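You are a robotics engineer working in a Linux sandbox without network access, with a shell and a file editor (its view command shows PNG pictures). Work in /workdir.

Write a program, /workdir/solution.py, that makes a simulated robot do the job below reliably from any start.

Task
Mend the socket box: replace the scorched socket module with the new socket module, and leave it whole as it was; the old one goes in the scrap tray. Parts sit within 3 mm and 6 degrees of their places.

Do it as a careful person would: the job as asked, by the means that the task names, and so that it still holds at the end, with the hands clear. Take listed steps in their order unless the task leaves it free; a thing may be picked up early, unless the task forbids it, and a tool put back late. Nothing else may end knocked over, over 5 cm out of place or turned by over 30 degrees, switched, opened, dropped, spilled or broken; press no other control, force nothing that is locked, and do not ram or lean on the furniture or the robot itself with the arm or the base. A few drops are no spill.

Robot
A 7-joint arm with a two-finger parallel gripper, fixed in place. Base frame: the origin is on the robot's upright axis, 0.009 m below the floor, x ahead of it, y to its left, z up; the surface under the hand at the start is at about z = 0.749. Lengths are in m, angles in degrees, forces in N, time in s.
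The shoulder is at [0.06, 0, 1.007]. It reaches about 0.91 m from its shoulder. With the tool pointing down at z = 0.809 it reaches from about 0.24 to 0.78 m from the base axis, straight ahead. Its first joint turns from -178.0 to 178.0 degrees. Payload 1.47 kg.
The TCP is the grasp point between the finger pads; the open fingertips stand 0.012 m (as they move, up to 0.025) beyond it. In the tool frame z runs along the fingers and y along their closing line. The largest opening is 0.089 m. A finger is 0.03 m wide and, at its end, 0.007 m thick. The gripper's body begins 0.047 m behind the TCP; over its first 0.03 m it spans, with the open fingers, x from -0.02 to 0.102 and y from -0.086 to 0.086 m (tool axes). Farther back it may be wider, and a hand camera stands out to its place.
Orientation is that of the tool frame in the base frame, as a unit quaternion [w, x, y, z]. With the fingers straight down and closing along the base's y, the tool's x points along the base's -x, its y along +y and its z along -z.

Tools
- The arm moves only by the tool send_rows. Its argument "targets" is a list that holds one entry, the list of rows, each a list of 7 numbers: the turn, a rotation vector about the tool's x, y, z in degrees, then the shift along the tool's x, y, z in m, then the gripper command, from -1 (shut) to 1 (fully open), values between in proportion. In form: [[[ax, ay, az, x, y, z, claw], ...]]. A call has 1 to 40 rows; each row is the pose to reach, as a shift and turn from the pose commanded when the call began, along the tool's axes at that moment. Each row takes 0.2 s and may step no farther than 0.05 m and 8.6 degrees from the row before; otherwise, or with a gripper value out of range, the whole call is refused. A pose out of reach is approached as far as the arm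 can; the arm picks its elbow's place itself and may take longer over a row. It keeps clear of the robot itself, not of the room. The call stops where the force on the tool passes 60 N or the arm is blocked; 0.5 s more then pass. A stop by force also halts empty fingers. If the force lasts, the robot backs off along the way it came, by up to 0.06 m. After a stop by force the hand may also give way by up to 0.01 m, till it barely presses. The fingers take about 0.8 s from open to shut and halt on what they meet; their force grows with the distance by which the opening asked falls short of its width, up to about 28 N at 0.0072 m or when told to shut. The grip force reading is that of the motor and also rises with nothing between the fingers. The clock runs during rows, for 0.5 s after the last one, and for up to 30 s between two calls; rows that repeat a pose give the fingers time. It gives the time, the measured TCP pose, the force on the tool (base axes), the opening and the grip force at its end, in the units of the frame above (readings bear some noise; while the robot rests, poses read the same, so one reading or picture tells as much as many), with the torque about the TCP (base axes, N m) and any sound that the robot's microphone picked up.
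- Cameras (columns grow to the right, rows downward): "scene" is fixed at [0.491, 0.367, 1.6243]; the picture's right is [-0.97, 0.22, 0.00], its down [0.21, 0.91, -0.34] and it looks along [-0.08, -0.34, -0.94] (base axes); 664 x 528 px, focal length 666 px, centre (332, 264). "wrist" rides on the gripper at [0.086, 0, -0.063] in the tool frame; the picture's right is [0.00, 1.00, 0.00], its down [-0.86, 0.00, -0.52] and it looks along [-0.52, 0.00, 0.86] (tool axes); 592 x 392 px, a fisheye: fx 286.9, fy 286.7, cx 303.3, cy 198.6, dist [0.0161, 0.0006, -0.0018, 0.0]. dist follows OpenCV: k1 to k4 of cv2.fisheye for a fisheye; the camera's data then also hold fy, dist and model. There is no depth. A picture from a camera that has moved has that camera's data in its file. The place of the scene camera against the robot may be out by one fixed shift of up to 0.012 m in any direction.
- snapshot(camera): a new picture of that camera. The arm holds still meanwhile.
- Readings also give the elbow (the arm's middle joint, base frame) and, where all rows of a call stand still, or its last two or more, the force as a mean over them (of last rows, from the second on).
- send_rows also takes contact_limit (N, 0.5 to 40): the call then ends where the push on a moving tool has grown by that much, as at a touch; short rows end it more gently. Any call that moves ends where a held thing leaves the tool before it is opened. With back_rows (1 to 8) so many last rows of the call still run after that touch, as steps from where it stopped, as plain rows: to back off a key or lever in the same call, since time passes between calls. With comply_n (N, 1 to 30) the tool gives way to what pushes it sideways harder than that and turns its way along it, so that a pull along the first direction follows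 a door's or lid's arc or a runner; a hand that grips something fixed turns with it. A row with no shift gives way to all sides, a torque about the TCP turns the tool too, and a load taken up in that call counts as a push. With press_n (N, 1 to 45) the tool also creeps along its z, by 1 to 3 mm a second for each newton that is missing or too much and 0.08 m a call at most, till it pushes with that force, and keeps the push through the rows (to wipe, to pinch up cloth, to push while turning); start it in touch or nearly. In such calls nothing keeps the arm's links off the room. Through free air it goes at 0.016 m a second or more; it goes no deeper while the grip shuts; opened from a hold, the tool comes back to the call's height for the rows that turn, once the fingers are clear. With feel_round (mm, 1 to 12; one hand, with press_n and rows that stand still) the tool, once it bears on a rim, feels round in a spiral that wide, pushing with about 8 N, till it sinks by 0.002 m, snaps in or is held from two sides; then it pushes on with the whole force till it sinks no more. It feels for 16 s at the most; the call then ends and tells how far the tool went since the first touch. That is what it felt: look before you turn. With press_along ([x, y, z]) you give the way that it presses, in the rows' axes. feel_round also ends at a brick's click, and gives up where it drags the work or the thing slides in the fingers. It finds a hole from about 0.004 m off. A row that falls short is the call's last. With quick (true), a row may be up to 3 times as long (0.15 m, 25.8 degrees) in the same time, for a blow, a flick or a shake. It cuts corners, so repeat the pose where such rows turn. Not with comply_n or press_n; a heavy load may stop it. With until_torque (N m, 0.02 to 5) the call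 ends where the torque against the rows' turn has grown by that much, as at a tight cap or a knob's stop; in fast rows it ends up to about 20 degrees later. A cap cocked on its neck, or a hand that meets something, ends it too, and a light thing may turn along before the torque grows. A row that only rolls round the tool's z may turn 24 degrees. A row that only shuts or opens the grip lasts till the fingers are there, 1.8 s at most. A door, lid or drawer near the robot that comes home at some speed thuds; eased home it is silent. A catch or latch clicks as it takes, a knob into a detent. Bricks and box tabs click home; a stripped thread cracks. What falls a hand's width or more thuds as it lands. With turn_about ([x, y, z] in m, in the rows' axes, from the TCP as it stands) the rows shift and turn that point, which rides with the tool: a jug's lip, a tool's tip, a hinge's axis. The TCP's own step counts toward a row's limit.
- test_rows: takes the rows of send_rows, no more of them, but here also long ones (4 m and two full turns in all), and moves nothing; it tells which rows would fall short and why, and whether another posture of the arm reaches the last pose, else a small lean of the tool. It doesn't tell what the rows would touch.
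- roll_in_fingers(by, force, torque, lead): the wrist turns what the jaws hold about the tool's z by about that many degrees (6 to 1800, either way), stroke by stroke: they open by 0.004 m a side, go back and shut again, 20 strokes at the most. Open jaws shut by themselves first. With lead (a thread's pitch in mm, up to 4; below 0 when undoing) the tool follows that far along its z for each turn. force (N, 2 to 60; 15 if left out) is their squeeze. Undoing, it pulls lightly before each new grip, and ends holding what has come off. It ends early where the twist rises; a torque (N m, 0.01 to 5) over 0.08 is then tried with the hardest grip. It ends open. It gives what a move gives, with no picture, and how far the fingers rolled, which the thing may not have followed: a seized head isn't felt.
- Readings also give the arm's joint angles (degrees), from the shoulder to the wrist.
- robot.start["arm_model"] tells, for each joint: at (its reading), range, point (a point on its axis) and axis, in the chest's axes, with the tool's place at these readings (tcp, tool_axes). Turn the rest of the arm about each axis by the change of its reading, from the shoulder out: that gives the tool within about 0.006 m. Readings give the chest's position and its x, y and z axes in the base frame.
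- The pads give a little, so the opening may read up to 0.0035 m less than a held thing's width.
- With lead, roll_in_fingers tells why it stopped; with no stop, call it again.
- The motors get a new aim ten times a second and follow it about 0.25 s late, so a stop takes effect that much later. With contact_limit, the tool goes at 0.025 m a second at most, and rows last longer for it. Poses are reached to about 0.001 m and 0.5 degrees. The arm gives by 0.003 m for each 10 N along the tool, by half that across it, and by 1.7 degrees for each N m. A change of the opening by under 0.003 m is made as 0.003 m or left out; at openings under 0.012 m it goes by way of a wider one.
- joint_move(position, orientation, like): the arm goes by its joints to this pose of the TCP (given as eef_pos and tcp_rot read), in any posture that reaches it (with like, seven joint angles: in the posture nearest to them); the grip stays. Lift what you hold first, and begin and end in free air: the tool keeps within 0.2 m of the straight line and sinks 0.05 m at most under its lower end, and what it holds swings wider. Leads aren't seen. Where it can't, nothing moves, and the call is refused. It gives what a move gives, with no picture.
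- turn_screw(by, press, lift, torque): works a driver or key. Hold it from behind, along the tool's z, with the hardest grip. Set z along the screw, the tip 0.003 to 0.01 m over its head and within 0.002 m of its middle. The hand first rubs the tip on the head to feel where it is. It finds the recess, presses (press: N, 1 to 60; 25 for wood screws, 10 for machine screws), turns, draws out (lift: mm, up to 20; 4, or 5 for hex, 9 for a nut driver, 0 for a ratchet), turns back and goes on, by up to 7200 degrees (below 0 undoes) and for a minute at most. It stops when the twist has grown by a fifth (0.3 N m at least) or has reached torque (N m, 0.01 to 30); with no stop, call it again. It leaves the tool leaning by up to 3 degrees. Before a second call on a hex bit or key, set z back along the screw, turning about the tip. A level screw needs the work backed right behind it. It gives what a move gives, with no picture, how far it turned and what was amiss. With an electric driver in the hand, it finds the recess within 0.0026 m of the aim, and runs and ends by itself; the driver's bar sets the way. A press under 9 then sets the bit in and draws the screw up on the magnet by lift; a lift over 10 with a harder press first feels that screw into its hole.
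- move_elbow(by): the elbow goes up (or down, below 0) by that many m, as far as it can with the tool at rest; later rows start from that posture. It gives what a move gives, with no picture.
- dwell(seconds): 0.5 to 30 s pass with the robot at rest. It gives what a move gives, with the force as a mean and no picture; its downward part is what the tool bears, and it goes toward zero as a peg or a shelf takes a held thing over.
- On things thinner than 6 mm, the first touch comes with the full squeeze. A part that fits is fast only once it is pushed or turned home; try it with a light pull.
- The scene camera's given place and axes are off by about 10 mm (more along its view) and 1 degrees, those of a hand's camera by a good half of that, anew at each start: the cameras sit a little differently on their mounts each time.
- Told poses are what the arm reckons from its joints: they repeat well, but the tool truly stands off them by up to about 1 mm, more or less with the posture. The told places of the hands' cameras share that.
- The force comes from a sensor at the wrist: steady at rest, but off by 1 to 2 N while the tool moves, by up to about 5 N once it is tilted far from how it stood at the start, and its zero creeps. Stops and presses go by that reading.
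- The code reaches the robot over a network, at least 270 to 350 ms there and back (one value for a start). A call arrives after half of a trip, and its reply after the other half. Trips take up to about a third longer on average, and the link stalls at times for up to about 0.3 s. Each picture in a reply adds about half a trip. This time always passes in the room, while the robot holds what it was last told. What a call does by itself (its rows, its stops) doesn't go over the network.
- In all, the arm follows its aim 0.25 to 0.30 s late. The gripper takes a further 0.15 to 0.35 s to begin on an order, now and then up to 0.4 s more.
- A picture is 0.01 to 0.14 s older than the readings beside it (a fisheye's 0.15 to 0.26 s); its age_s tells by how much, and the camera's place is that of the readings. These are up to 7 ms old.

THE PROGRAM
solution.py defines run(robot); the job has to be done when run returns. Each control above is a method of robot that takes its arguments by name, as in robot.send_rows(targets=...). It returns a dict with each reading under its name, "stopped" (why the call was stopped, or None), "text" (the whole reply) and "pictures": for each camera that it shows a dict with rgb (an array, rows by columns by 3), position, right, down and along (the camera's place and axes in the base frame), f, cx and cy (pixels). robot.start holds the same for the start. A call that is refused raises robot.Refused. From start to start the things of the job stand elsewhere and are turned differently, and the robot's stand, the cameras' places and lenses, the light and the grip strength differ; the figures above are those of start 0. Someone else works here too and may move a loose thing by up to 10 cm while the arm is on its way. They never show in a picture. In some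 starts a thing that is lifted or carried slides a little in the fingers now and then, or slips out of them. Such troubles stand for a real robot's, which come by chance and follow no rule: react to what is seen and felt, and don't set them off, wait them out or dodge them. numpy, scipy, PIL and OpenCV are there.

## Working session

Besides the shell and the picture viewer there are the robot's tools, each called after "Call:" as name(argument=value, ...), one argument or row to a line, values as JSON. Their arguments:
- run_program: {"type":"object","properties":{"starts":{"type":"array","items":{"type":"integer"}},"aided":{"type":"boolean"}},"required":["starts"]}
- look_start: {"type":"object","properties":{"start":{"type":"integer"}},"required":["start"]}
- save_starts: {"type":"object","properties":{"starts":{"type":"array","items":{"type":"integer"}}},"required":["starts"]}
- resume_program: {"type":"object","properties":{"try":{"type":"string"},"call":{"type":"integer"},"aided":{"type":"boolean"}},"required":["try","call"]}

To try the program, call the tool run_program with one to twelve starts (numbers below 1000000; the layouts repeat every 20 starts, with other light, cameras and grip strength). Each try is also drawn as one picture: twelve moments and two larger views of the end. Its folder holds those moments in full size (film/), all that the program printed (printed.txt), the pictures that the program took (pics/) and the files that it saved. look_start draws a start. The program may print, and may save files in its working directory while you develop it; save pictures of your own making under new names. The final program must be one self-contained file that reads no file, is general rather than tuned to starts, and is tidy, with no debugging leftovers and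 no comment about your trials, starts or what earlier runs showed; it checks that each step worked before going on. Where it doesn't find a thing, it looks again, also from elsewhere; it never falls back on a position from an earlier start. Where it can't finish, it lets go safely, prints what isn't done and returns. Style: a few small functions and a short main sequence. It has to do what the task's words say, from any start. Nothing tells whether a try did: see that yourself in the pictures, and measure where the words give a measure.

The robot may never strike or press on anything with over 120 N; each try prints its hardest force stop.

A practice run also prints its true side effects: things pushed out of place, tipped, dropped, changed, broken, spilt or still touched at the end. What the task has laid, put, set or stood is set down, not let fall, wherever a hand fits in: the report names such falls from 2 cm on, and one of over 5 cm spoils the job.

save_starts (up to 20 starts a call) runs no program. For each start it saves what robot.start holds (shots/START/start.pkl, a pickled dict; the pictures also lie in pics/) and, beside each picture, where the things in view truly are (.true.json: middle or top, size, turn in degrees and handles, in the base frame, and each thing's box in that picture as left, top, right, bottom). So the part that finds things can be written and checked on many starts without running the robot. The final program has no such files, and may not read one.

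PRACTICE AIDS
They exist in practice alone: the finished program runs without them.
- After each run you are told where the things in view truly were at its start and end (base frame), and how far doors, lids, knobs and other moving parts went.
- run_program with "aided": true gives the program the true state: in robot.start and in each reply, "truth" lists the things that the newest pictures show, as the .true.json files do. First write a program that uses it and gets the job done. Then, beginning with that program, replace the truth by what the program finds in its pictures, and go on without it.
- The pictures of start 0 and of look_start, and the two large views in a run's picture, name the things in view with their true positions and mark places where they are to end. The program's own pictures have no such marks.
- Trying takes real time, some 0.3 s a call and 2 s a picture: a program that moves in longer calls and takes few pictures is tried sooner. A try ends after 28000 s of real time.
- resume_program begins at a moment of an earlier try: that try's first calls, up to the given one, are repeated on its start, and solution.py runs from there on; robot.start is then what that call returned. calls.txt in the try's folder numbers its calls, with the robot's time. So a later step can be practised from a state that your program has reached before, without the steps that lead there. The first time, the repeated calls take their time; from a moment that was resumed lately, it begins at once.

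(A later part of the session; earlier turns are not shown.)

```bash
cd /workdir && ls && ls dev && wc -l dev/p1.py dev/p2.py dev/p3.py && cat dev/p1.py
```

```text
dev
pics
runs
shots
solution.py
start0
v
aided1.py
bench.pkl
bench.py
bench.sh
bench_make.py
brief.sh
build.sh
crop.py
cyc.sh
debug.py
dims.py
drift.py
ed.py
joints.py
lib0.py
lib1.py
lim.py
m.py
m_015.py
m_022.py
m_038.py
mont.py
p1.py
p2.py
p3.py
pick.py
rocks.py
seg.sh
show.py
st.py
strat.sh
t1.py
t10.py
t11.py
t12.py
t13.py
t14.py
t15.py
t16.py
t17.py
t18.py
t19.py
t2.py
t20.py
t21.py
t3.py
t4.py
t5.py
t6.py
t7.py
t8.py
t9.py
vis0.py
x_cycle.py
x_drop.py
x_head.py
x_ik.py
  340 dev/p1.py
  320 dev/p2.py
  383 dev/p3.py
 1043 total
"""Replace the scorched module of a socket box with the new one.

Each thing is modelled as a few coloured blocks. It is found by sliding drawings of it over a
picture and placed exactly by fitting its edges. Poses are 4 x 4 matrices in the base frame,
lengths are in m and angles in degrees. The box's origin is the seat of its middle module, with x
toward the lamp; the frame and the modules have their origins there when they are home.
"""
from collections import namedtuple
from contextlib import suppress
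from copy import copy
from itertools import product

import cv2
import numpy as np
from numpy.linalg import inv, norm
from scipy.optimize import least_squares
from scipy.spatial.transform import Rotation


class Trouble(Exception):
    """A step did not go as planned, but may at another try."""


class Failure(Exception):
    """The job cannot be finished."""


# ---------------------------------------------------------------- poses

UP = np.array([0.0, 0.0, 1.0])


def rigid(at, rotation):
    m = np.eye(4)
    m[:3, :3], m[:3, 3] = rotation.as_matrix(), at
    return m


def pose(at=(0, 0, 0), yaw=0.0, pitch=0.0, roll=0.0):
    return rigid(at, Rotation.from_euler("ZYX", [yaw, pitch, roll], degrees=True))


def twist(step):
    return rigid(step[:3], Rotation.from_rotvec(step[3:], degrees=True))


def turn_of(m):
    return Rotation.from_matrix(m[:3, :3]).as_rotvec(degrees=True)


def yaw_of(m):
    return np.degrees(np.arctan2(-m[0, 1], m[1, 1]))


def raised(m, height):
    return pose(height * UP) @ m


def apply(m, points):
    return points @ m[:3, :3].T + m[:3, 3]


def unit(v):
    return v / (norm(v, axis=-1, keepdims=True) + 1e-12)


def grid(middle, radius, cell):
    """A level square of points."""
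    steps = cell * np.arange(-round(radius / cell), round(radius / cell) + 1)
    return middle + np.stack(np.meshgrid(steps, steps, [0.0]), -1)[:, :, 0]


# ---------------------------------------------------------------- shapes

Solid = namedtuple("Solid", "low high colour axes")
WHITE, DARK, GREY, BLACK = (215, 218, 216), (55, 57, 60), (150, 155, 157), (42, 44, 43)
WOOD, RED, GREEN, TAN = (120, 85, 60), (178, 68, 64), (65, 178, 92), (195, 170, 112)
BENCH = (120, 147, 120)


def solid(colour, half_x, half_y, bottom, top, x=0, y=0):
    """A block, given in mm."""
    low, high = np.array([[x - half_x, y - half_y, bottom], [x + half_x, y + half_y, top]]) / 1000
    return Solid(low, high, np.array(colour, float), None)


def oval(colour, half_long, half_short, x, y=0, yaw=0):
    """A mark on a module's face."""
    axes = (pose(yaw=yaw)[:3, :2] * [half_long, half_short]).T / 1000
    return solid(colour, half_long, half_long, 17, 17.05, x, y)._replace(axes=axes)


def module(colour, x=0):
    return [solid(DARK, 11.25, 20, -13.5, 0, x), solid(colour, 12.75, 24, 0, 10.5, x),
            solid(colour, 12.75, 21, 10.5, 17, x)]


def walls(colour, half_x, half_y, thick_x, thick_y, bottom, top):
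    x, y = half_x - thick_x / 2, half_y - thick_y / 2
    return ([solid(colour, thick_x / 2, half_y, bottom, top, s * x, 0) for s in (-1, 1)]
            + [solid(colour, half_x, thick_y / 2, bottom, top, 0, s * y) for s in (-1, 1)])


SHAPES = {
    "box": [solid(WOOD, 125, 70, -74.2, -30), solid(GREY, 49.5, 26.5, -30, 0),
            *module(WHITE, -26.5)[1:], solid(RED, 9.15, 16.8, 17, 17.2, -26.5),
            *module(WHITE, 26.5)[1:], oval(GREEN, 7.5, 7.5, 26.5)],
    "tray": [solid(RED, 47.5, 65, 0, 4), *walls(RED, 47.5, 65, 3, 3, 4, 25)],
    "frame": [*walls(WHITE, 52, 30, 12, 8.5, 12, 15), *walls(WHITE, 52, 30, 3.8, 3.8, 0, 12),
              *walls(GREY, 49, 27, 9, 5.5, 11.9, 12)],
    "old module": module(TAN) + [oval(DARK, 12, 12, 1, 5)],
    "new module": module(WHITE),
}
SLOTS = [oval(DARK, 3.2, 1, *place) for place in ((6.25, 0, 0), (-3.7, 8, -30), (-3.7, -8, 30))]
FIXTURES = ("box", "tray")
FACES = [pose(), pose(pitch=-90), pose(roll=90), pose(pitch=180), pose(pitch=90), pose(roll=-90)]


def tip_reach(width):
    """How far the fingertips stand beyond the TCP at an opening."""
    return np.sqrt(0.055 ** 2 - (width / 2 - 0.00893) ** 2) - 0.03004


def fingers(width):
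    tip = 1000 * tip_reach(width)
    return [solid(BLACK, half, out / 2, tip - 90, tip - back, 0, side * (500 * width + out / 2))
            for side in (-1, 1) for half, out, back in ((15, 8, 0), (16, 14, 15), (17, 40, 33))]


def bounds(shape):
    return np.min([s.low for s in shape], 0), np.max([s.high for s in shape], 0)


def footing(shape, at):
    """The frame under a thing's middle, z along its most upright axis, and its size along that."""
    low, high = bounds(shape)
    face = max(FACES, key=lambda f: (at @ f)[2, 2])
    size = (high - low) @ np.abs(face[:3, :3])
    return at @ pose((low + high) / 2) @ face @ pose(-size[2] / 2 * UP), size


def stood(shape, turned, spot):
    """The pose of a thing that is turned like this and stands on the spot."""
    return pose(spot - footing(shape, turned)[0][:3, 3]) @ turned


def levelled(shape, at, spot):
    """The pose in which a thing lies flat on the spot, turned as nearly as can be like this."""
    foot = footing(shape, at)[0]
    return pose(spot, yaw_of(foot)) @ inv(foot) @ at


def outline(shape):
    """Points along a shape's edges, and the edges' directions there."""
    marks = []
    for s in shape:
        size = s.high - s.low
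        if s.axes is None:
            marks += [(s.low + size * np.insert(corner, axis, part), np.eye(3)[axis])
                      for axis in range(3) for corner in product((0.0, 1.0), repeat=2)
                      for part in np.linspace(0.1, 0.9, min(int(size[axis] / 0.002), 24))]
        else:
            marks += [(s.low + size * [0.5, 0.5, 1] + [r.real, r.imag] @ s.axes, unit([-r.imag, r.real] @ s.axes))
                      for r in np.exp(2j * np.pi * np.arange(20) / 20)]
    return np.array(marks).swapaxes(0, 1)


def cast(things, origin, rays):
    """What each ray meets first of the (shape, pose) pairs: its distance, colour and steepness."""
    depth, steep = np.full(len(rays), np.inf), np.zeros(len(rays))
    colour = np.tile(np.array(BENCH, float), (len(rays), 1))
    for shape, at in things:
        start, way = apply(inv(at), origin), rays @ at[:3, :3] + 1e-12
        slowness = np.ascontiguousarray(1 / way.T)
        for s in shape:
            a, b = (s.low - start)[:, None] * slowness, (s.high - start)[:, None] * slowness
            near = np.minimum(a, b)
            entry = near.max(0)
            hit = (0 < entry) & (entry < np.maximum(a, b).min(0)) & (entry < depth)
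            if s.axes is not None:
                off = start + entry[:, None] * way - (s.low + s.high) / 2
                hit &= norm(off[:, :2] @ inv(s.axes[:, :2]), axis=1) < 1
            depth[hit], colour[hit] = entry[hit], s.colour
            steep[hit] = 1 - np.abs(at[2, near[:, hit].argmax(0)])
    return depth, colour, steep


# ---------------------------------------------------------------- seeing

Edges = namedtuple("Edges", "view points pixels normals share")
RESTING = np.array([0.02, 0.02, 0.001, 0.3, 0.3, 20])   # expected error of a guess, as in twist()
PROPPED = np.array([0.02, 0.02, 0.015, 10, 10, 20])
PINCHED = np.array([0.003, 0.002, 0.005, 0.3, 2, 1])
MOUNTED = np.array([0.006, 0.006, 0.006, 0.7, 0.7, 0.7])


def tone(rgb):
    """Colours with their hue stressed over their brightness."""
    return np.float32(4 * rgb - 3 * rgb.mean(-1, keepdims=True))


class View:
    """A picture with its camera's lens and place."""

    def __init__(self, picture, mount=np.eye(4)):
        self.rgb = cv2.GaussianBlur(np.float32(picture["rgb"]), (0, 0), 0.6)
        axes = np.column_stack([picture[key] for key in ("right", "down", "along")])
        self.told = rigid(picture["position"], Rotation.from_matrix(axes))
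        self.camera = self.told @ mount
        self.eye = self.camera[:3, 3]
        self.focal = np.array([picture["f"], picture.get("fy", picture["f"])])
        self.centre = np.array([picture["cx"], picture["cy"]])
        self.angles = np.linspace(0, 1.5, 1500)
        self.radii = np.tan(self.angles)
        if "dist" in picture:
            self.radii = self.angles * np.polyval([*picture["dist"][::-1], 1], self.angles ** 2)

    def project(self, points, camera=None):
        q = apply(inv(self.camera if camera is None else camera), points)
        angle = np.arctan2(norm(q[..., :2], axis=-1), q[..., 2])
        radius = np.interp(angle, self.angles, self.radii)[..., None]
        return unit(q[..., :2]) * radius * self.focal + self.centre

    def colours(self, pixels):
        return cv2.remap(self.rgb, np.float32(pixels), None, cv2.INTER_CUBIC, None, cv2.BORDER_REPLICATE)

    def shows(self, things, points):
        """Which points are in the picture and not hidden."""
        pixels, rays = self.project(points), points - self.eye
        inside = ((pixels > 8) & (pixels + 8 < self.rgb.shape[1::-1])).all(1)
        inside &= unit(rays) @ self.camera[:3, 2] > 0.55
        return inside & (cast(things, self.eye, unit(rays))[0] > norm(rays, axis=1) - 0.0001)

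    def draw(self, things, points, shade):
        """The colours to expect toward these points if upright faces lose this share of light."""
        _, colour, steep = cast(things, self.eye, unit(points.reshape(-1, 3) - self.eye))
        return (colour * (1 - shade * steep[:, None])).reshape(points.shape)

    def blank_out(self, things, points, floor):
        """The colours seen toward these points, with the things painted over like the floor."""
        colours, bare = self.colours(self.project(points)), (self.draw(things, points, 0) == floor).all(2)
        if bare.any():
            colours[cv2.erode(np.uint8(bare), None) == 0] = np.median(colours[bare], 0)
        return colours

    def edges(self, shape, at, others, reach):
        """Seek each visible edge point within so many pixels of where it is expected."""
        things, (points, ways) = others + [(shape, at)], outline(shape)
        seen = self.shows(things, apply(at, points))
        points, world = points[seen], apply(at, points[seen])
        sight = world - self.eye
        aside = 0.0025 * norm(sight, axis=1)[:, None] * unit(np.cross(sight, ways[seen] @ at[:3, :3].T))
        contrasts = np.array([self.draw(things, world + aside, shade) - self.draw(things, world - aside, shade)
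                              for shade in (0.1, 0.7)])
        sharp = norm(contrasts, axis=2).max(0) > 80
        if sharp.sum() < 20:
            return Edges(self, points[:0], np.zeros((0, 2)), np.zeros((0, 2)), 0.0)
        pixels = self.project(world[sharp])
        normals = unit(self.project((world + aside)[sharp]) - pixels)
        offsets, found = self.steps(pixels, normals, unit(contrasts[:, sharp]), reach)
        pixels += offsets[:, None] * normals
        return Edges(self, points[sharp][found], pixels[found], normals[found], found.mean())

    def steps(self, pixels, normals, contrasts, reach):
        """Where along each normal the colour steps as expected, and whether it does at all."""
        offsets = np.arange(-reach - 1, reach + 1.1, 0.5)
        lines = pixels[:, None] + offsets[:, None] * normals[:, None]
        along = normals[:, None, ::-1] * [1, -1]
        strips = np.mean([self.colours(lines + side * along) for side in (-1, 0, 1)], 0)
        slope = np.einsum("nsc,knc->kns", strips[:, 2:] - strips[:, :-2], contrasts).max(0)
        before, here, after, offsets = slope[:, :-2], slope[:, 1:-1], slope[:, 2:], offsets[2:-2]
        merit = here * ((here >= before) & (here > after)) * np.exp(-0.5 * (offsets / reach) ** 2)
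        exact = offsets + 0.25 * (before - after) / np.minimum(before - 2 * here + after, -1e-6)
        return exact[np.arange(len(merit)), merit.argmax(1)], merit.max(1) > 6


def adjust(sightings, place, unknowns, spread):
    """The unknowns for which place(view, unknowns) -> (thing, camera) best explains the edges."""
    def misses(x):
        result = [x]
        for e in sightings:
            at, camera = place(e.view, x)
            off = ((e.view.project(apply(at, e.points), camera) - e.pixels) * e.normals).sum(1)
            result.append(np.sign(off) * np.sqrt(np.log1p((off / spread) ** 2) * 60 * spread / max(len(off), 1)))
        return np.concatenate(result)
    return least_squares(misses, unknowns, method="lm", xtol=1e-3, ftol=1e-4).x


def fit(view, shape, guess, others, play):
    """Refine a guessed pose by the picture's edges. Gives how well it then fits, and the pose."""
    foot, size = footing(shape, guess)
    pivot = foot @ pose(size[2] * UP)
    rest = inv(pivot) @ guess

    def place(view, x):
        return pivot @ twist(x * play) @ rest, view.camera
    x, at = np.zeros(6), guess
    for reach in np.geomspace(np.clip(1.3 / norm(pivot[:3, 3] - view.eye), 5, 10), 2, 5):
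        x = adjust([view.edges(shape, at, others, reach)], place, x, reach / 4)
        at = place(view, x)[0]
    return likeness(view, shape, at, others) * view.edges(shape, at, others, 1).share, at


def concord(picture, drawings):
    """How well each drawing agrees with each window of a picture in pattern and contrast, up to 1."""
    size = drawings[0].shape[:2]
    means = [cv2.blur(p, size[::-1], anchor=(0, 0)) for p in (picture, picture ** 2)]
    spread = (means[1] - means[0] ** 2).sum(2)[:picture.shape[0] - size[0] + 1, :picture.shape[1] - size[1] + 1]
    return np.array([2 * cv2.matchTemplate(picture, d, cv2.TM_CCOEFF) / np.prod(size)
                     / (spread + d.var((0, 1)).sum() + 1) for d in drawings])


def likeness(view, shape, at, others):
    """The correlation between what picture and drawing add to the other things, on level faces."""
    low, high = bounds(shape)
    points = apply(at, np.random.default_rng(0).uniform(low - 0.012, high + 0.012, (2000, 3)))
    _, drawn, steep = cast(others + [(shape, at)], view.eye, unit(points - view.eye))
    use = view.shows(others, points) & (steep < 0.5)
    if use.sum() < 200:
        return 0.0
    without = view.draw(others, points[use], 0)
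    added = [tone(c - without) for c in (view.colours(view.project(points[None, use]))[0], drawn[use])]
    return float(np.vdot(*(unit((c - c.mean(0)).ravel()) for c in added)))


def match(view, shape, others, faces, floor, spot, radius):
    """Slide drawings of a thing that stands on a floor over the picture; gives poses, best first."""
    low, high = bounds(shape)
    half = 0.55 * norm(high - low)
    cell, middle = min(half / 18, 0.005), spot + 0.7 * (high - low)[2] * UP
    picture = tone(view.blank_out(others, grid(middle, radius + half, cell), floor))
    patch, ground, hits = grid(middle, half, cell), ([solid(floor, 900, 900, -1, 0)], pose(spot)), []
    for face in faces:
        poses = [stood(shape, pose(yaw=yaw) @ face, spot) for yaw in range(0, 360, 12)]
        scores = concord(picture, [tone(view.draw([ground, (shape, at)], patch, 0.45)) for at in poses])
        best, mid = scores.max(0), scores.shape[1] // 2
        for i, j in np.argwhere((best == cv2.dilate(best, np.ones((19, 19)))) & (best > 0.2)):
            shift = pose(((j - mid) * cell, (i - mid) * cell, 0))
            hits.append((best[i, j], shift @ poses[scores[:, i, j].argmax()]))
    return [at for _, at in sorted(hits, key=lambda hit: -hit[0])]
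```

```bash
cd /workdir && cat dev/p2.py
```

```text
# ---------------------------------------------------------------- the arm

OPEN = 0.0888
BENCH_HEIGHT = 0.749   # only a first guess; the cameras and a touch give the true one
SHOULDER = np.array([0.06, 0.0, 1.007])
BODY = [solid(WHITE, 40, 55, -320, -47), solid(BLACK, 52, 22, -110, -50, 52)]


def tool_pose(tip, heading, lean=0.0, width=0.048):
    """Fingertips at tip, the hand leaning toward heading, its camera on the other side."""
    return pose(tip, heading, 180 + lean) @ pose(-tip_reach(width) * UP)


def lean_of(tool):
    return np.degrees(np.arctan2(tool[2, 0], -tool[2, 2]))


def bearing(m):
    return np.degrees(np.arctan2(m[1, 3] - SHOULDER[1], m[0, 3] - SHOULDER[0]))


def wrist_turn(tool):
    """The heading, counted from the last joint's stop."""
    return (yaw_of(tool) - bearing(tool)) % 360


def strain(tool):
    """The cost of a pose that comes near the ends of the arm's reach or of the wrist's turn."""
    way = tool[:3, 3] - 0.247 * tool[:3, 2] - SHOULDER
    stretch = np.hypot(way @ tool[:3, 2], norm(np.cross(way, tool[:3, 2])) - 0.076)
    worst = max((stretch - 0.6) / 0.042, (abs(wrist_turn(tool) - 180) - 130) / 30, 0)
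    return 2 * worst + 50 * max(0.42 - norm(tool[:2, 3]), 0) if worst < 1 else np.inf


def line(start, goal, step=0.03):
    """Rows on a straight way that turns round the side which the wrist allows."""
    headings = [bearing(m) + wrist_turn(m) for m in (start, goal)]
    first, last = (pose(yaw=-h) @ pose(-m[:3, 3]) @ m for h, m in zip(headings, (start, goal)))
    way, turn, tilt = (goal - start)[:3, 3], headings[1] - headings[0], turn_of(inv(first) @ last)
    count = int(max(norm(way) / step, (abs(turn) + norm(tilt)) / 7.5)) + 1
    return [pose(start[:3, 3] + s * way, headings[0] + s * turn) @ first @ twist([0, 0, 0, *s * tilt])
            for s in np.arange(1, count + 1) / count]


def upright(tool):
    """A pose near this one in which the hand can turn freely."""
    at = tool[:3, 3].copy()
    at[:2] = unit(at[:2]) * np.clip(norm(at[:2]), 0.42, 0.6)
    return pose(at, yaw_of(tool), 180)


def lookout(point):
    """A pose from which the wrist camera looks down on a point of the bench."""
    tip = unit(point[:2]) * np.clip(norm(point[:2]) - 0.04, 0.4, 0.74)
    return tool_pose([*tip, BENCH_HEIGHT + 0.23], bearing(pose(point)) + 180, 25)


def clearance(things, points):
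    """The least distance between points and (shape, pose) pairs."""
    gaps = [1.0]
    for shape, at in things:
        local = np.ascontiguousarray(apply(inv(at), points).T)
        gaps += [norm(local - local.clip(s.low[:, None], s.high[:, None]), axis=0).min(initial=1) for s in shape]
    return min(gaps)


class Arm:
    """Moves the tool and keeps the latest readings."""

    def __init__(self, robot):
        self.robot, self.opening, self.pinch, self.heard = robot, OPEN, 0.0, ""
        self.note(robot.start)

    def note(self, reply, aim=None):
        """Keep the readings. Rows count from the pose last commanded, which is only felt roughly."""
        self.tool = rigid(reply["eef_pos"], Rotation.from_quat(np.roll(reply["tcp_rot"], -1)))
        self.width, self.squeeze = reply["width"], reply["grip_force"]
        self.force, self.joints = reply["wrist_force"], reply["joint angles"]
        self.heard += str(reply.get("heard", ""))
        miss = np.eye(4) if aim is None else inv(self.tool) @ aim
        trust = 0.7 * (norm(miss[:3, 3]) < 0.003 and norm(turn_of(miss)) < 1.5)
        self.aim = self.tool @ twist(trust * np.array([*miss[:3, 3], *turn_of(miss)]))

    def snapped(self):
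        return self.heard.rfind("snap") > self.heard.rfind("pop")

    def twisted(self):
        return abs(self.joints[2]) > 65 or abs(self.joints[4]) > 100

    def rows(self, poses):
        steps = [inv(self.aim) @ m for m in poses]
        return [np.array([[*turn_of(s), *s[:3, 3], 2 * self.opening / OPEN - 1] for s in steps]).tolist()]

    def send(self, poses, **options):
        """Go through the poses; tells whether the arm was stopped on the way."""
        reply = self.robot.send_rows(targets=self.rows(poses), **options)
        self.note(reply, None if reply["stopped"] or "press_n" in options else poses[-1])
        if self.pinch and (self.width < self.pinch - 0.004 or "left the tool" in reply["text"]):
            self.grip(0.0)
            raise Trouble("a part slipped in the fingers")
        return bool(reply["stopped"])

    def grip(self, opening):
        """Set the opening; pinch is then the width of what is held, or 0."""
        self.opening, self.pinch = opening, 0.0
        self.send([self.aim] * 2)
        if opening == 0 and self.width > 0.004 and self.squeeze > 8:
            self.pinch = self.width

    def move(self, goal):
        """Go straight to a pose, in shorter legs where a joint would run out, keeping the elbow up."""
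        leg = 22
        while leg > 3:
            path = line(self.tool, goal)
            short = "would fall short" in self.robot.test_rows(targets=self.rows(path[:leg]))
            if not short and self.send(path[:leg]):
                raise Trouble("the arm met something")
            if short or (len(path) > 5 and 40 < abs(self.joints[2]) < 90):
                self.note(self.robot.move_elbow(by=0.3))
            if short:
                leg = leg * 3 // 5
            elif len(path) <= leg:
                return
        raise Trouble("a pose is out of reach")

    def swing(self, goal):
        """Go to a pose high over the bench by the joints, ending with the elbow up."""
        turn = np.roll(Rotation.from_matrix(goal[:3, :3]).as_quat(), 1)
        like = [float(bearing(goal)), 20, 0, 120, 0, 45, float(180 - wrist_turn(goal))]
        try:
            self.note(self.robot.joint_move(position=goal[:3, 3].tolist(), orientation=turn.tolist(), like=like))
        except self.robot.Refused as refusal:
            raise Trouble("a pose is out of reach") from refusal

    def feel(self, goal, force=4.0, step=0.003):
        """Go slowly toward a pose; tells whether the tool touched something."""
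        return self.send(line(self.tool, goal, step)[:40], contact_limit=force)

    def push(self, force, way, poses, **options):
        self.send(poses, press_n=force, press_along=(way @ self.tool[:3, :3]).tolist(), **options)

    def bear_down(self, forces, done):
        """Push down ever harder until it is done, then ease off by steps so as to drag nothing."""
        for force in forces:
            if not done():
                self.push(force, -UP, [self.aim] * 6, comply_n=2)
        for force in np.arange(1, self.force[2] - 2, 7)[::-1]:
            self.push(float(force), -UP, [self.aim] * 6, comply_n=2)

    def rub(self, done):
        """Slide along a small spiral, bearing down lightly, until it is done."""
        for angle in 225 * np.sqrt(np.arange(1, 19)):
            if not done():
                self.push(3, -UP, [pose(0.0011 * pose(yaw=angle)[:3, 0]) @ self.aim] * 2)
        return done()


# ---------------------------------------------------------------- where things are

HOVER = 0.04
SURE, LIKELY, FAINT = 0.6, 0.4, 0.28   # how well a model fits a picture
LOOKOUTS = ((0.15, -0.15), (0.15, 0.1), (-0.15, 0.1), (-0.15, -0.15), (0.0, -0.2), (0.0, 0.0))


class Work:
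    """Knows where the things are, looks for them, and takes the hand around them."""

    def __init__(self, robot):
        self.robot, self.arm, self.mount = robot, Arm(robot), np.eye(4)
        self.camera_to_tool = inv(View(robot.start["pictures"]["wrist"]).told) @ self.arm.tool
        self.at = {}                                       # poses of the things that stand about
        self.seated = {"frame": 0.0, "old module": 0.0}    # parts in the box, and how proud they are
        self.held = self.hold = None                       # the part in the hand, and its pose there
        self.bench, self.clutter, self.flat = BENCH_HEIGHT, np.zeros((0, 3)), ()
        self.setbacks, self.tried_grips = 0, []

    def shape(self, name):
        parts = self.seated.items() if name == "box" else ()
        return SHAPES[name] + [s._replace(low=s.low + proud * UP, high=s.high + proud * UP)
                               for part, proud in parts for s in SHAPES[part]]

    def seat(self, name):
        """From now on the part counts as a piece of the box."""
        self.seated[name] = max((self.at.pop(name) - self.at["box"])[2, 3], 0)

    def pose_of(self, name):
        return raised(self.at["box"], self.seated[name]) if name in self.seated else self.at[name]

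    def foot(self, name):
        return footing(self.shape(name), self.at[name])[0]

    def standing(self, but=None):
        return [(self.shape(name), at) for name, at in self.at.items() if name not in (but, self.held)]

    def in_hand(self, tool, but=None):
        held = [(SHAPES[self.held], tool @ self.hold)] if self.held not in (None, but) else []
        return [(fingers(self.arm.width), tool)] + held

    def others(self, name):
        return self.standing(name) + self.in_hand(self.arm.tool, name)

    def look(self):
        """A new wrist view; its place also tells where the tool has come to rest."""
        view = View(self.robot.snapshot(camera="wrist")["pictures"]["wrist"], self.mount)
        self.arm.tool = view.told @ self.camera_to_tool
        return view

    def floor(self, point, bearers=FIXTURES):
        """The colour of the surface below a point, and the spot on it."""
        above = np.array([*point[:2], self.bench + 1])
        depth, colour, _ = cast([(self.shape(name), self.at[name]) for name in bearers], above, -UP[None])
        return colour[0], above - min(depth[0], 1) * UP

    def guesses(self, view, name):
        """Sets of poses to try: where the thing was, around there, then all over the picture."""
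        shape, (faces, bearers) = self.shape(name), (FACES[:1], ()) if name in FIXTURES else (FACES[:4], FIXTURES)

        def around(point, radius, bearers=bearers):
            return match(view, shape, self.others(name), faces, *self.floor(point, bearers), radius)
        if name in self.at:
            yield [levelled(shape, self.at[name], self.floor(self.foot(name)[:3, 3], bearers)[1])]
            yield [self.at[name]] + around(self.at[name][:3, 3], 0.04)[:4]
        tried = []
        for hit in around(view.eye, 1.1 * (view.eye[2] - self.bench), ()):
            if len(tried) < 5 and all(norm(hit[:3, 3] - point) > 0.04 for point in tried):
                tried.append(hit[:3, 3])
                yield around(hit[:3, 3], 0.03)[:4]
        if bearers:
            yield around(self.at["tray"][:3, 3], 0.06)[:4]
            yield around(apply(self.at["box"], np.array([0, -0.05, 0])), 0.14)[:4]

    def locate(self, view, name, needed=LIKELY):
        """Seek a thing in one picture; away from its old place it has to fit as well as needed."""
        shape, others, best, found = self.shape(name), self.others(name), FAINT, None
        before, middle = self.at.get(name, np.eye(4)), np.mean(bounds(shape), 0)
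        plays = [(RESTING, 0.0)] + [(PROPPED, 0.1)] * (name not in self.flat)
        for guesses, play, doubt in ((some, *kind) for some in self.guesses(view, name) for kind in plays):
            for guess in guesses:
                score, at = fit(view, shape, guess, others, play)
                if score - doubt > best and (score > needed or norm(apply(at - before, middle)) < 0.012):
                    best, found = score - doubt, at
            if best > SURE:
                break
        if found is None:
            return False
        turned_round = name not in ("box", "old module") and np.trace(inv(before)[:2] @ found[:, :2]) < 0
        self.at[name] = found @ pose(yaw=180 * turned_round)
        return True

    def find(self, name, view=None):
        """Look for a thing, if need be from other places; gives the view that shows it."""
        points = [apply(self.at["box"], np.array([x, y, 0])) for x, y in LOOKOUTS]
        last = [self.at[name][:3, 3]] if name in self.at else []
        view = view or self.look()
        for (needed, aside), point in product(((SURE, 0), (0.5, 0.03), (LIKELY, -0.03)), last + points):
            if self.locate(view, name, needed):
                return view
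            self.arm.opening = 0.0 if self.held else OPEN
            self.travel(lookout(point + aside))
            view = self.look()
        raise Failure(f"the {name} is not to be seen")

    def sight_held(self, first_hold):
        """Measure the held part and the box in one picture."""
        view, others = self.look(), self.others(self.held)
        shape, guess = SHAPES[self.held] + SLOTS * (self.held == "new module"), self.arm.tool @ first_hold
        best = LIKELY
        for slid in (0.0, 0.006):
            score, at = fit(view, shape, raised(guess, -slid), others, PINCHED)
            if score > best:
                best, self.hold = score + 0.03, inv(self.arm.tool) @ at
        if not self.locate(view, "box"):
            raise Trouble("the box is not to be seen")

    def obstacles(self, but=None):
        """Points all over the tops of the things and along their edges."""
        things, sky = self.standing(but), self.at["box"][:3, 3] + 20 * UP
        rays = unit(grid(self.foot("box")[:3, 3], 0.36, 0.006).reshape(-1, 3) - sky)
        depth = cast(things, sky, rays)[0]
        tops = sky + rays[depth < np.inf] * depth[depth < np.inf, None]
        return np.vstack([tops] + [apply(at, outline(shape)[0]) for shape, at in things])

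    def cross(self, goal):
        """Go up as far as needed to clear everything, across, and down to the goal."""
        start, points = self.arm.tool, self.obstacles()
        turning = abs(wrist_turn(goal) - wrist_turn(start)) > 70
        for level in min(start[2, 3], goal[2, 3]) + np.arange(0, 0.2, 0.02):
            first, last = (raised(m, max(level - m[2, 3], 0)) for m in (start, goal))
            stops = [first, upright(first), upright(last), last] if turning else [first, last]
            swept = [thing for a, b in zip(stops, stops[1:]) for m in line(a, b, 0.015)
                     for thing in self.in_hand(m) + [(BODY, m)]]
            if clearance(swept, points) > (0.04 if turning else 0.015):
                break
        for before, stop in zip([start] + stops, stops + [goal]):
            if not np.allclose(before, stop, atol=0.005):
                self.arm.move(stop)

    def travel(self, goal):
        """Cross to the goal, first straightening out the arm high up if it has wound itself."""
        if self.arm.twisted() and (self.setbacks or not self.held):
            aloft = raised(upright(self.arm.tool), self.bench + 0.23 - self.arm.tool[2, 3])
            self.cross(aloft)
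            self.arm.swing(aloft)
        self.cross(goal)

    def hover(self, name, tool):
        """Go over a tool pose at a thing and look at the thing again; gives the corrected pose."""
        offset = inv(self.at[name]) @ tool
        self.travel(raised(tool, HOVER))
        view = self.find(name)
        if name == "new module" and self.at[name][2, 2] > 0.9:
            fits = [fit(view, SHAPES[name] + SLOTS, self.at[name] @ pose(yaw=turn), self.others(name), RESTING)
                    for turn in (0, 180)]
            self.at[name] = max(fits, key=lambda found: found[0])[1]
        off = inv(self.arm.tool) @ raised(self.at[name] @ offset, HOVER)
        if norm(off[:3, 3]) > 0.01 or norm(turn_of(off)) > 10:
            raise Trouble(f"the {name} is not where it was")
        return self.at[name] @ offset
```

```bash
cd /workdir && cat dev/p3.py
```

```text
# ---------------------------------------------------------------- getting to know the bench

def persist(work, step, *arguments, tries=3):
    """Do a step; after a setback lift the hand clear and begin anew."""
    for work.setbacks in range(tries):
        try:
            if work.setbacks and work.arm.tool[2, 3] < work.bench + 0.17:
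                work.arm.move(raised(work.arm.tool, HOVER))
            return step(work, *arguments)
        except Trouble as trouble:
            print(f"Setback: {trouble}.")
    raise Failure("too many setbacks")


def spot_box(work):
    """Find the box roughly, moving the arm about if it is not in sight."""
    views = [View(work.robot.start["pictures"][camera]) for camera in ("wrist", "scene")]
    for angle in (15, 55, -25, -60):
        if any(work.locate(view, "box") for view in views):
            return
        work.arm.swing(lookout(pose(yaw=angle)[:3, 0] * 0.5))
        views = [work.look(), View(work.robot.snapshot(camera="scene")["pictures"]["scene"])]
    raise Failure("the box is not to be seen")


def calibrate(work, sightings, height=None):
    """Work out the box's pose and how the wrist camera sits, from the edges in several views."""
    x, y, z = work.at["box"][:3, 3]
    box = pose((x, y, height or z), yaw_of(work.at["box"]))
    play = np.array([0.02, 0.02, 0.0001 if height else 0.02, 0.1, 0.1, 20])

    def place(view, x):
        return box @ twist(x[:6] * play), view.told @ twist(x[6:] * MOUNTED)
    best = adjust(sightings, place, adjust(sightings, place, np.zeros(12), 5), 1)
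    work.at["box"], work.mount = box @ twist(best[:6] * play), twist(best[6:] * MOUNTED)
    work.bench = work.foot("box")[2, 3]


def measure_box(work):
    """Look at the box from several sides and touch its top."""
    arm, sightings = work.arm, []
    arm.opening = OPEN
    arm.swing(lookout(work.at["box"][:3, 3]))
    for stance in (None, (180, 35), (180, 0), (0, 0), (-90, 0)):
        if stance:
            arm.move(work.at["box"] @ tool_pose((0, 0, 0.045), *stance))
        view = work.find("box")
        shape, others = work.shape("box"), work.others("box")
        sightings.append(view.edges(shape, fit(view, shape, work.at["box"], others, PROPPED)[1], others, 2))
        calibrate(work, sightings)
    top = work.at["box"] @ MODULE.press
    arm.grip(0.0)
    if not arm.feel(raised(top, -0.008)) or (arm.tool - top)[2, 3] > 0.008:
        raise Trouble("the box is not where it was seen")
    calibrate(work, sightings, (work.at["box"] + arm.tool - top)[2, 3])
    work.flat = FIXTURES
    arm.move(raised(top, HOVER))


def odd_spots(work, view):
    """The points around the box that show neither bare bench nor a known thing."""
    points = grid(work.foot("box")[:3, 3], 0.45, 0.004)
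    seen = view.shows(work.others(None), points.reshape(-1, 3)).reshape(points.shape[:2])
    colours = view.colours(view.project(points)) + 10
    bare = np.median(colours[seen], 0)
    odd = seen & ((norm(unit(colours) - unit(bare), axis=2) > 0.075) | (colours.sum(2) < 0.45 * bare.sum()))
    odd = cv2.morphologyEx(np.uint8(odd), cv2.MORPH_OPEN, np.ones((3, 3)))
    return points[::2, ::2][odd[::2, ::2] > 0]


def survey(work):
    """Find the tray, the new module and the bare parts of the bench."""
    overview = lookout(apply(work.at["box"], np.array([0.04, -0.05, 0])))
    work.arm.opening = OPEN
    work.travel(overview)
    work.find("new module", work.find("tray"))
    work.travel(overview)
    work.clutter = odd_spots(work, work.look())


# ---------------------------------------------------------------- choosing grips and places

# How a part is handled at its seat: the tool's pose and opening to hold it and to press on it, and
# the heights over the seat at which it is still free, has entered, and stands straight by itself.
Part = namedtuple("Part", "grip width press spread free entered steady")
FRAME = Part(tool_pose((0, 0, 0.002), 0, 0, 0.06), 0.06,
             tool_pose((0, 0, 0.015), -90, 0, OPEN), OPEN, 0.009, 0.003, 0.0035)
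# Only a corner of each finger fits on a module without pinching its neighbours.
MODULE = Part(tool_pose((-0.0093, 0, 0.0108), 0, 35), 0.048,
              tool_pose((0, 0, 0.017), -90, 0, 0.0), 0.0, 0.021, 0.011, 0.0065)
PARTS = {"frame": FRAME, "old module": MODULE, "new module": MODULE}
Move = namedtuple("Move", "cost tool width place target")


def awkwardness(work, tool, width, points, floor):
    """The cost of a tool pose by the arm's reach and by what stands near the open hand."""
    hand = [(fingers(width + 0.012) + BODY, tool)]
    lowest = tool[2, 3] + min(np.minimum(s.low * tool[2, :3], s.high * tool[2, :3]).sum() for s in hand[0][0])
    if strain(tool) == np.inf or lowest < floor + 0.003:
        return np.inf
    gap = clearance(hand, points[points[:, 2] > floor + 0.003])
    low, tall = (clearance(hand, work.clutter + height * UP) < 0.004 for height in (0.012, 0.1))
    return strain(tool) + max(12 - 1000 * gap, 0) + 15 * low + tall if gap > 0.0015 else np.inf


def grips(work, name):
    """Ways to pinch a part as it lies: (cost, tool pose, width, whether it suits the seat)."""
    at, part = work.pose_of(name), PARTS[name]
    if at[2, 2] > 0.9:
        yield from ((0, at @ pose(yaw=turn) @ part.grip, part.width, True) for turn in (0, 180))
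    if name in work.seated:
        return
    pieces = [SHAPES[name]] + ([[bar] for bar in walls(WHITE, 52, 30, 12, 8.5, 0, 15)] if part is FRAME else [])
    for piece, turn, lean, back in product(pieces, range(0, 360, 90), (0, 15, 30, 55), (0, 0.006)):
        foot, size = footing(piece, at)
        width = size[0 if turn % 180 else 1]
        height = max(0.0035 + 0.015 * np.sin(np.radians(lean)), size[2] / 2 - 0.006)
        tool = foot @ tool_pose(height * UP, turn, lean, min(width, OPEN)) @ pose(-back * UP)
        local = inv(work.at["box"]) @ tool
        room_to_lean = local[1, 3] < -0.1 and abs(local[1, 1]) > 0.9
        whole = piece is pieces[0]
        if width < 0.07 and (lean < 45 or (whole and room_to_lean)):
            yield 3 - 2 * whole + lean / 20 + 500 * back + 100 * abs(width - part.width), tool, width, False


def free_spots(work, name, points):
    """Spots of bare bench between the robot and the box, with their costs."""
    points, liked = np.vstack([points, work.clutter])[:, :2], -0.2 if name == "frame" else 0.02
    spots = []
    for x, y in product(np.arange(-0.22, 0.23, 0.04), (-0.165, -0.2)):
        spot = apply(work.foot("box"), np.array([x, y, 0]))
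        room = norm(points - spot[:2], axis=1).min()
        spots.append((10 * abs(x - liked) - 10 * y + 200 * max(0.09 - room, 0), spot))
    return sorted(spots, key=lambda spot: spot[0])[:5]


def targets(work, name, hold, spot):
    """Poses for a held part on a spot, square to the box, which leave the hand pointing down."""
    box = work.at["box"]
    for face, turn in product(FACES, range(0, 360, 90)):
        turned = pose(yaw=yaw_of(box) + turn) @ face
        tool = turned @ inv(hold)
        if abs(turned[:3, 1] @ box[:3, 0]) < 0.1 and abs(tool[2, 1]) < 0.4 and -38 < lean_of(tool) < 52:
            yield stood(SHAPES[name], turned, spot)


def moves(work, name, goal):
    """Ways to take a part to its goal, or to the bench for a better grip, with their costs."""
    points, tool_now, box = work.obstacles(name), work.arm.tool, work.at["box"]
    places = [("bench", *spot) for spot in free_spots(work, name, points)]
    places += [("tray", 0, work.floor(work.at["tray"][:3, 3])[1])] * (goal == "tray")
    at = tool_now @ work.hold if work.held else work.pose_of(name)
    floor = footing(SHAPES[name], at)[0][2, 3]
    for cost, tool, width, suits in [(0, tool_now, work.arm.pinch, False)] if work.held else grips(work, name):
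        lying = not work.held and name not in work.seated
        cost += awkwardness(work, tool, width, points, floor) if lying else min(strain(tool), 50)
        cost += abs(wrist_turn(tool) - wrist_turn(tool_now)) / 200
        cost += 8 * sum(np.allclose(tool, tried, atol=0.1) for tried in work.tried_grips)
        hold = inv(tool) @ at
        options = [(strain(raised(box @ inv(hold), 0.06)), "box", box)] * (suits and goal == "box")
        for place, extra, spot in places if cost < np.inf else ():
            for target in targets(work, name, hold, spot):
                still_to_do = 0 if place == goal else 20 * (2 - target[2, 2])
                options.append((extra + still_to_do + awkwardness(work, target @ inv(hold), width, points, spot[2]),
                                place, target))
        for extra, place, target in options:
            turning = abs(wrist_turn(target @ inv(hold)) - wrist_turn(tool)) / 150
            if cost + extra < np.inf:
                yield Move(cost + extra + turning, tool, width, place, target)


def leads_on(work, name, goal, move):
    """Whether a move leaves a part so that the next one takes it to its goal or further upright."""
    later = copy(work)
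    later.at, later.held = {**work.at, name: move.target}, None
    later.seated = {part: proud for part, proud in work.seated.items() if part != name}
    return any(m.place == goal or m.target[2, 2] > move.target[2, 2] + 0.5 for m in moves(later, name, goal))


def best_move(work, name, goal):
    """The cheapest move that is no dead end; the more setbacks, the more the choice varies."""
    chance, variety, dead_ends = np.random.default_rng(work.setbacks), max(work.setbacks - 1, 0), set()
    for move in sorted(moves(work, name, goal), key=lambda m: m.cost + chance.uniform(0, variety)):
        if move.place == goal or (move.target.tobytes() not in dead_ends and leads_on(work, name, goal, move)):
            return move
        dead_ends.add(move.target.tobytes())
    raise Trouble(f"there is no way to take the {name} to the {goal}")


# ---------------------------------------------------------------- handling the parts

def rock_loose(arm, seat):
    """Rock a gripped part out of the box, pulling with less than the block's weight."""
    start, pivot, pull = arm.tool, raised(seat, -0.005), 7.0
    for axis in np.eye(6)[[4, 3] * 8]:
        tilts = (1.5, 3, 3, 1.5, 0, -1.5, -3, -3, -1.5, 0)
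        arm.push(pull, UP, [pivot @ twist(tilt * axis) @ inv(pivot) @ arm.tool for tilt in tilts])
        pull += 0.25
        if (arm.tool - start)[2, 3] > 0.017:
            if arm.force[2] > -4:
                return
            arm.feel(start)
            pull *= 0.7
    raise Trouble("a part does not come loose")


def pick(work, name, move):
    arm, host = work.arm, "box" if name in work.seated else name
    arm.opening = move.width + 0.012
    tool = work.hover(host, move.tool)
    work.tried_grips.append(tool)
    arm.move(raised(tool, 0.8 * HOVER))
    if arm.feel(tool) and (arm.tool - tool)[2, 3] > 0.003:
        raise Trouble(f"the fingers met something beside the {name}")
    arm.grip(0.0)
    work.held, work.hold = name, inv(arm.tool) @ work.pose_of(name)
    work.seated.pop(name, None)
    try:
        if abs(arm.pinch - move.width) > 0.005:
            raise Trouble(f"the fingers missed the {name}")
        if host == "box" or arm.feel(raised(tool, 0.008), 6):
            rock_loose(arm, arm.tool @ work.hold)
    except Trouble:
        recover(work, name)
        raise
    work.tried_grips.clear()
    arm.move(raised(tool, HOVER))


def release(work):
    """Open the fingers, rise, and note where the part was left."""
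    arm, name = work.arm, work.held
    work.at[name], work.held = arm.tool @ work.hold, None
    arm.grip(min(arm.width + 0.014, OPEN))
    arm.move(raised(arm.tool, HOVER))


def recover(work, name):
    """Give up a grip that has failed, and see where the part is now."""
    release(work)
    work.arm.grip(OPEN)
    view = work.find("box")
    score, in_seat = fit(view, SHAPES[name], work.at["box"], work.others(name), RESTING)
    if score > LIKELY:
        work.at[name] = in_seat
    else:
        work.find(name, view)
    off = inv(work.at["box"]) @ work.at[name]
    if norm(off[:2, 3]) < 0.003 and off[2, 3] < PARTS[name].entered and np.abs(off.diagonal()).min() > 0.98:
        work.seat(name)


def set_down(work, name, move):
    arm, tool = work.arm, move.target @ inv(work.hold)
    if move.place == "tray":
        tool = raised(work.hover("tray", raised(tool, 0.05)), -0.05)
    work.travel(raised(tool, HOVER))
    for force in (3, 8):
        if not arm.feel(raised(tool, -0.015), force):
            raise Trouble(f"the {name} found no footing")
        if (arm.tool - tool)[2, 3] < 0.01:
            break
    release(work)


def insert(work, name):
    """Lower the held part into its seat by sight and feel, deep enough to stand straight."""
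    arm, part, first_hold = work.arm, PARTS[name], work.hold

    def over_seat(height):
        return raised(work.at["box"], height) @ inv(work.hold)

    def below(height):
        return lambda: (arm.tool - over_seat(height))[2, 3] < 0
    work.travel(over_seat(HOVER))
    work.sight_held(first_hold)
    for slack in (0.0, 0.0007, 0.0014):
        arm.feel(over_seat(part.free + 0.002))
        work.sight_held(first_hold)
        arm.feel(over_seat(part.free))
        arm.feel(over_seat(-0.002), 3, 0.0013)
        if arm.rub(below(part.entered + slack)):
            arm.bear_down((8, 12, 16, 19), below(part.steady - 0.001))
            if below(part.steady + slack)():
                release(work)
                work.seat(name)
                return
    raise Trouble(f"the {name} does not go in")


def shift(work, name, goal):
    """Take a part one grip nearer to its goal; tells whether it is there."""
    if work.held and not work.arm.pinch:
        recover(work, name)
    if goal == "box" and name in work.seated:
        return True
    move = best_move(work, name, goal)
    if not work.held:
        pick(work, name, move)
    if move.place == "box":
        insert(work, name)
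    else:
        set_down(work, name, move)
    return move.place == goal


def bring(work, name, goal):
    """Take a part to the "bench", the "tray" or the "box", with as many grips as that needs."""
    if not any(persist(work, shift, name, goal, tries=8) for _ in range(8)):
        raise Failure(f"the {name} could not be taken to the {goal}")


def press(work, name):
    """Press a part home with the fingertips, as it would slide in the grip."""
    arm, part = work.arm, PARTS[name]
    arm.opening = part.spread
    tool = work.hover("box", work.at["box"] @ part.press)
    arm.feel(raised(tool, 0.7 * HOVER))
    arm.feel(raised(tool, -0.003))
    arm.bear_down((10, 16, 22, 28, 33, 37, 41, 45, 45),
                  lambda: arm.snapped() or not -0.003 < (arm.tool - tool)[2, 3] < part.entered + 0.002)
    work.seated[name] = (arm.tool - tool)[2, 3]
    arm.move(raised(tool, HOVER))


def install(work, name):
    """Put a part in its seat; it has to snap in and lie at its depth, or it is taken out again."""
    for attempt in range(3):
        if attempt:
            bring(work, name, "bench")
        work.arm.heard = ""
        bring(work, name, "box")
        persist(work, press, name)
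        if work.arm.snapped() and abs(work.seated[name]) < 0.0025:
            return
    raise Failure(f"the {name} does not snap in")


def is_in_tray(work, name):
    work.find(name)
    return (np.abs((inv(work.at["tray"]) @ work.foot(name))[:3, 3]) < (0.04, 0.055, 0.02)).all()


def scrap(work, name):
    for _ in range(3):
        bring(work, name, "tray")
        if persist(work, is_in_tray, name):
            return
    raise Failure(f"the {name} does not stay in the tray")


def withdraw(work):
    """Set down whatever is still held, and lift the hand clear."""
    if work.arm.pinch:
        work.arm.feel(raised(work.arm.tool, -0.12))
        release(work)
    work.arm.send(line(work.arm.tool, raised(work.arm.tool, 0.08)))


def run(robot):
    work = Work(robot)
    steps = [("find the box", persist, spot_box),
             ("measure the box", persist, measure_box),
             ("find the other things", persist, survey),
             ("take the cover frame off", bring, "frame", "bench"),
             ("put the scorched module in the scrap tray", scrap, "old module"),
             ("fit the new module", install, "new module"),
             ("put the cover frame back", install, "frame")]
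    try:
        while steps:
            _, action, *arguments = steps[0]
            action(work, *arguments)
            steps.pop(0)
        print("The socket box is mended.")
    except (Failure, robot.Refused) as failure:
        print(f"Stopped: {failure}. Not done: {'; '.join(step[0] for step in steps)}.")
        if work.held:
            with suppress(Failure, robot.Refused):
                bring(work, work.held, "bench")
    with suppress(Trouble, robot.Refused):
        withdraw(work)
```

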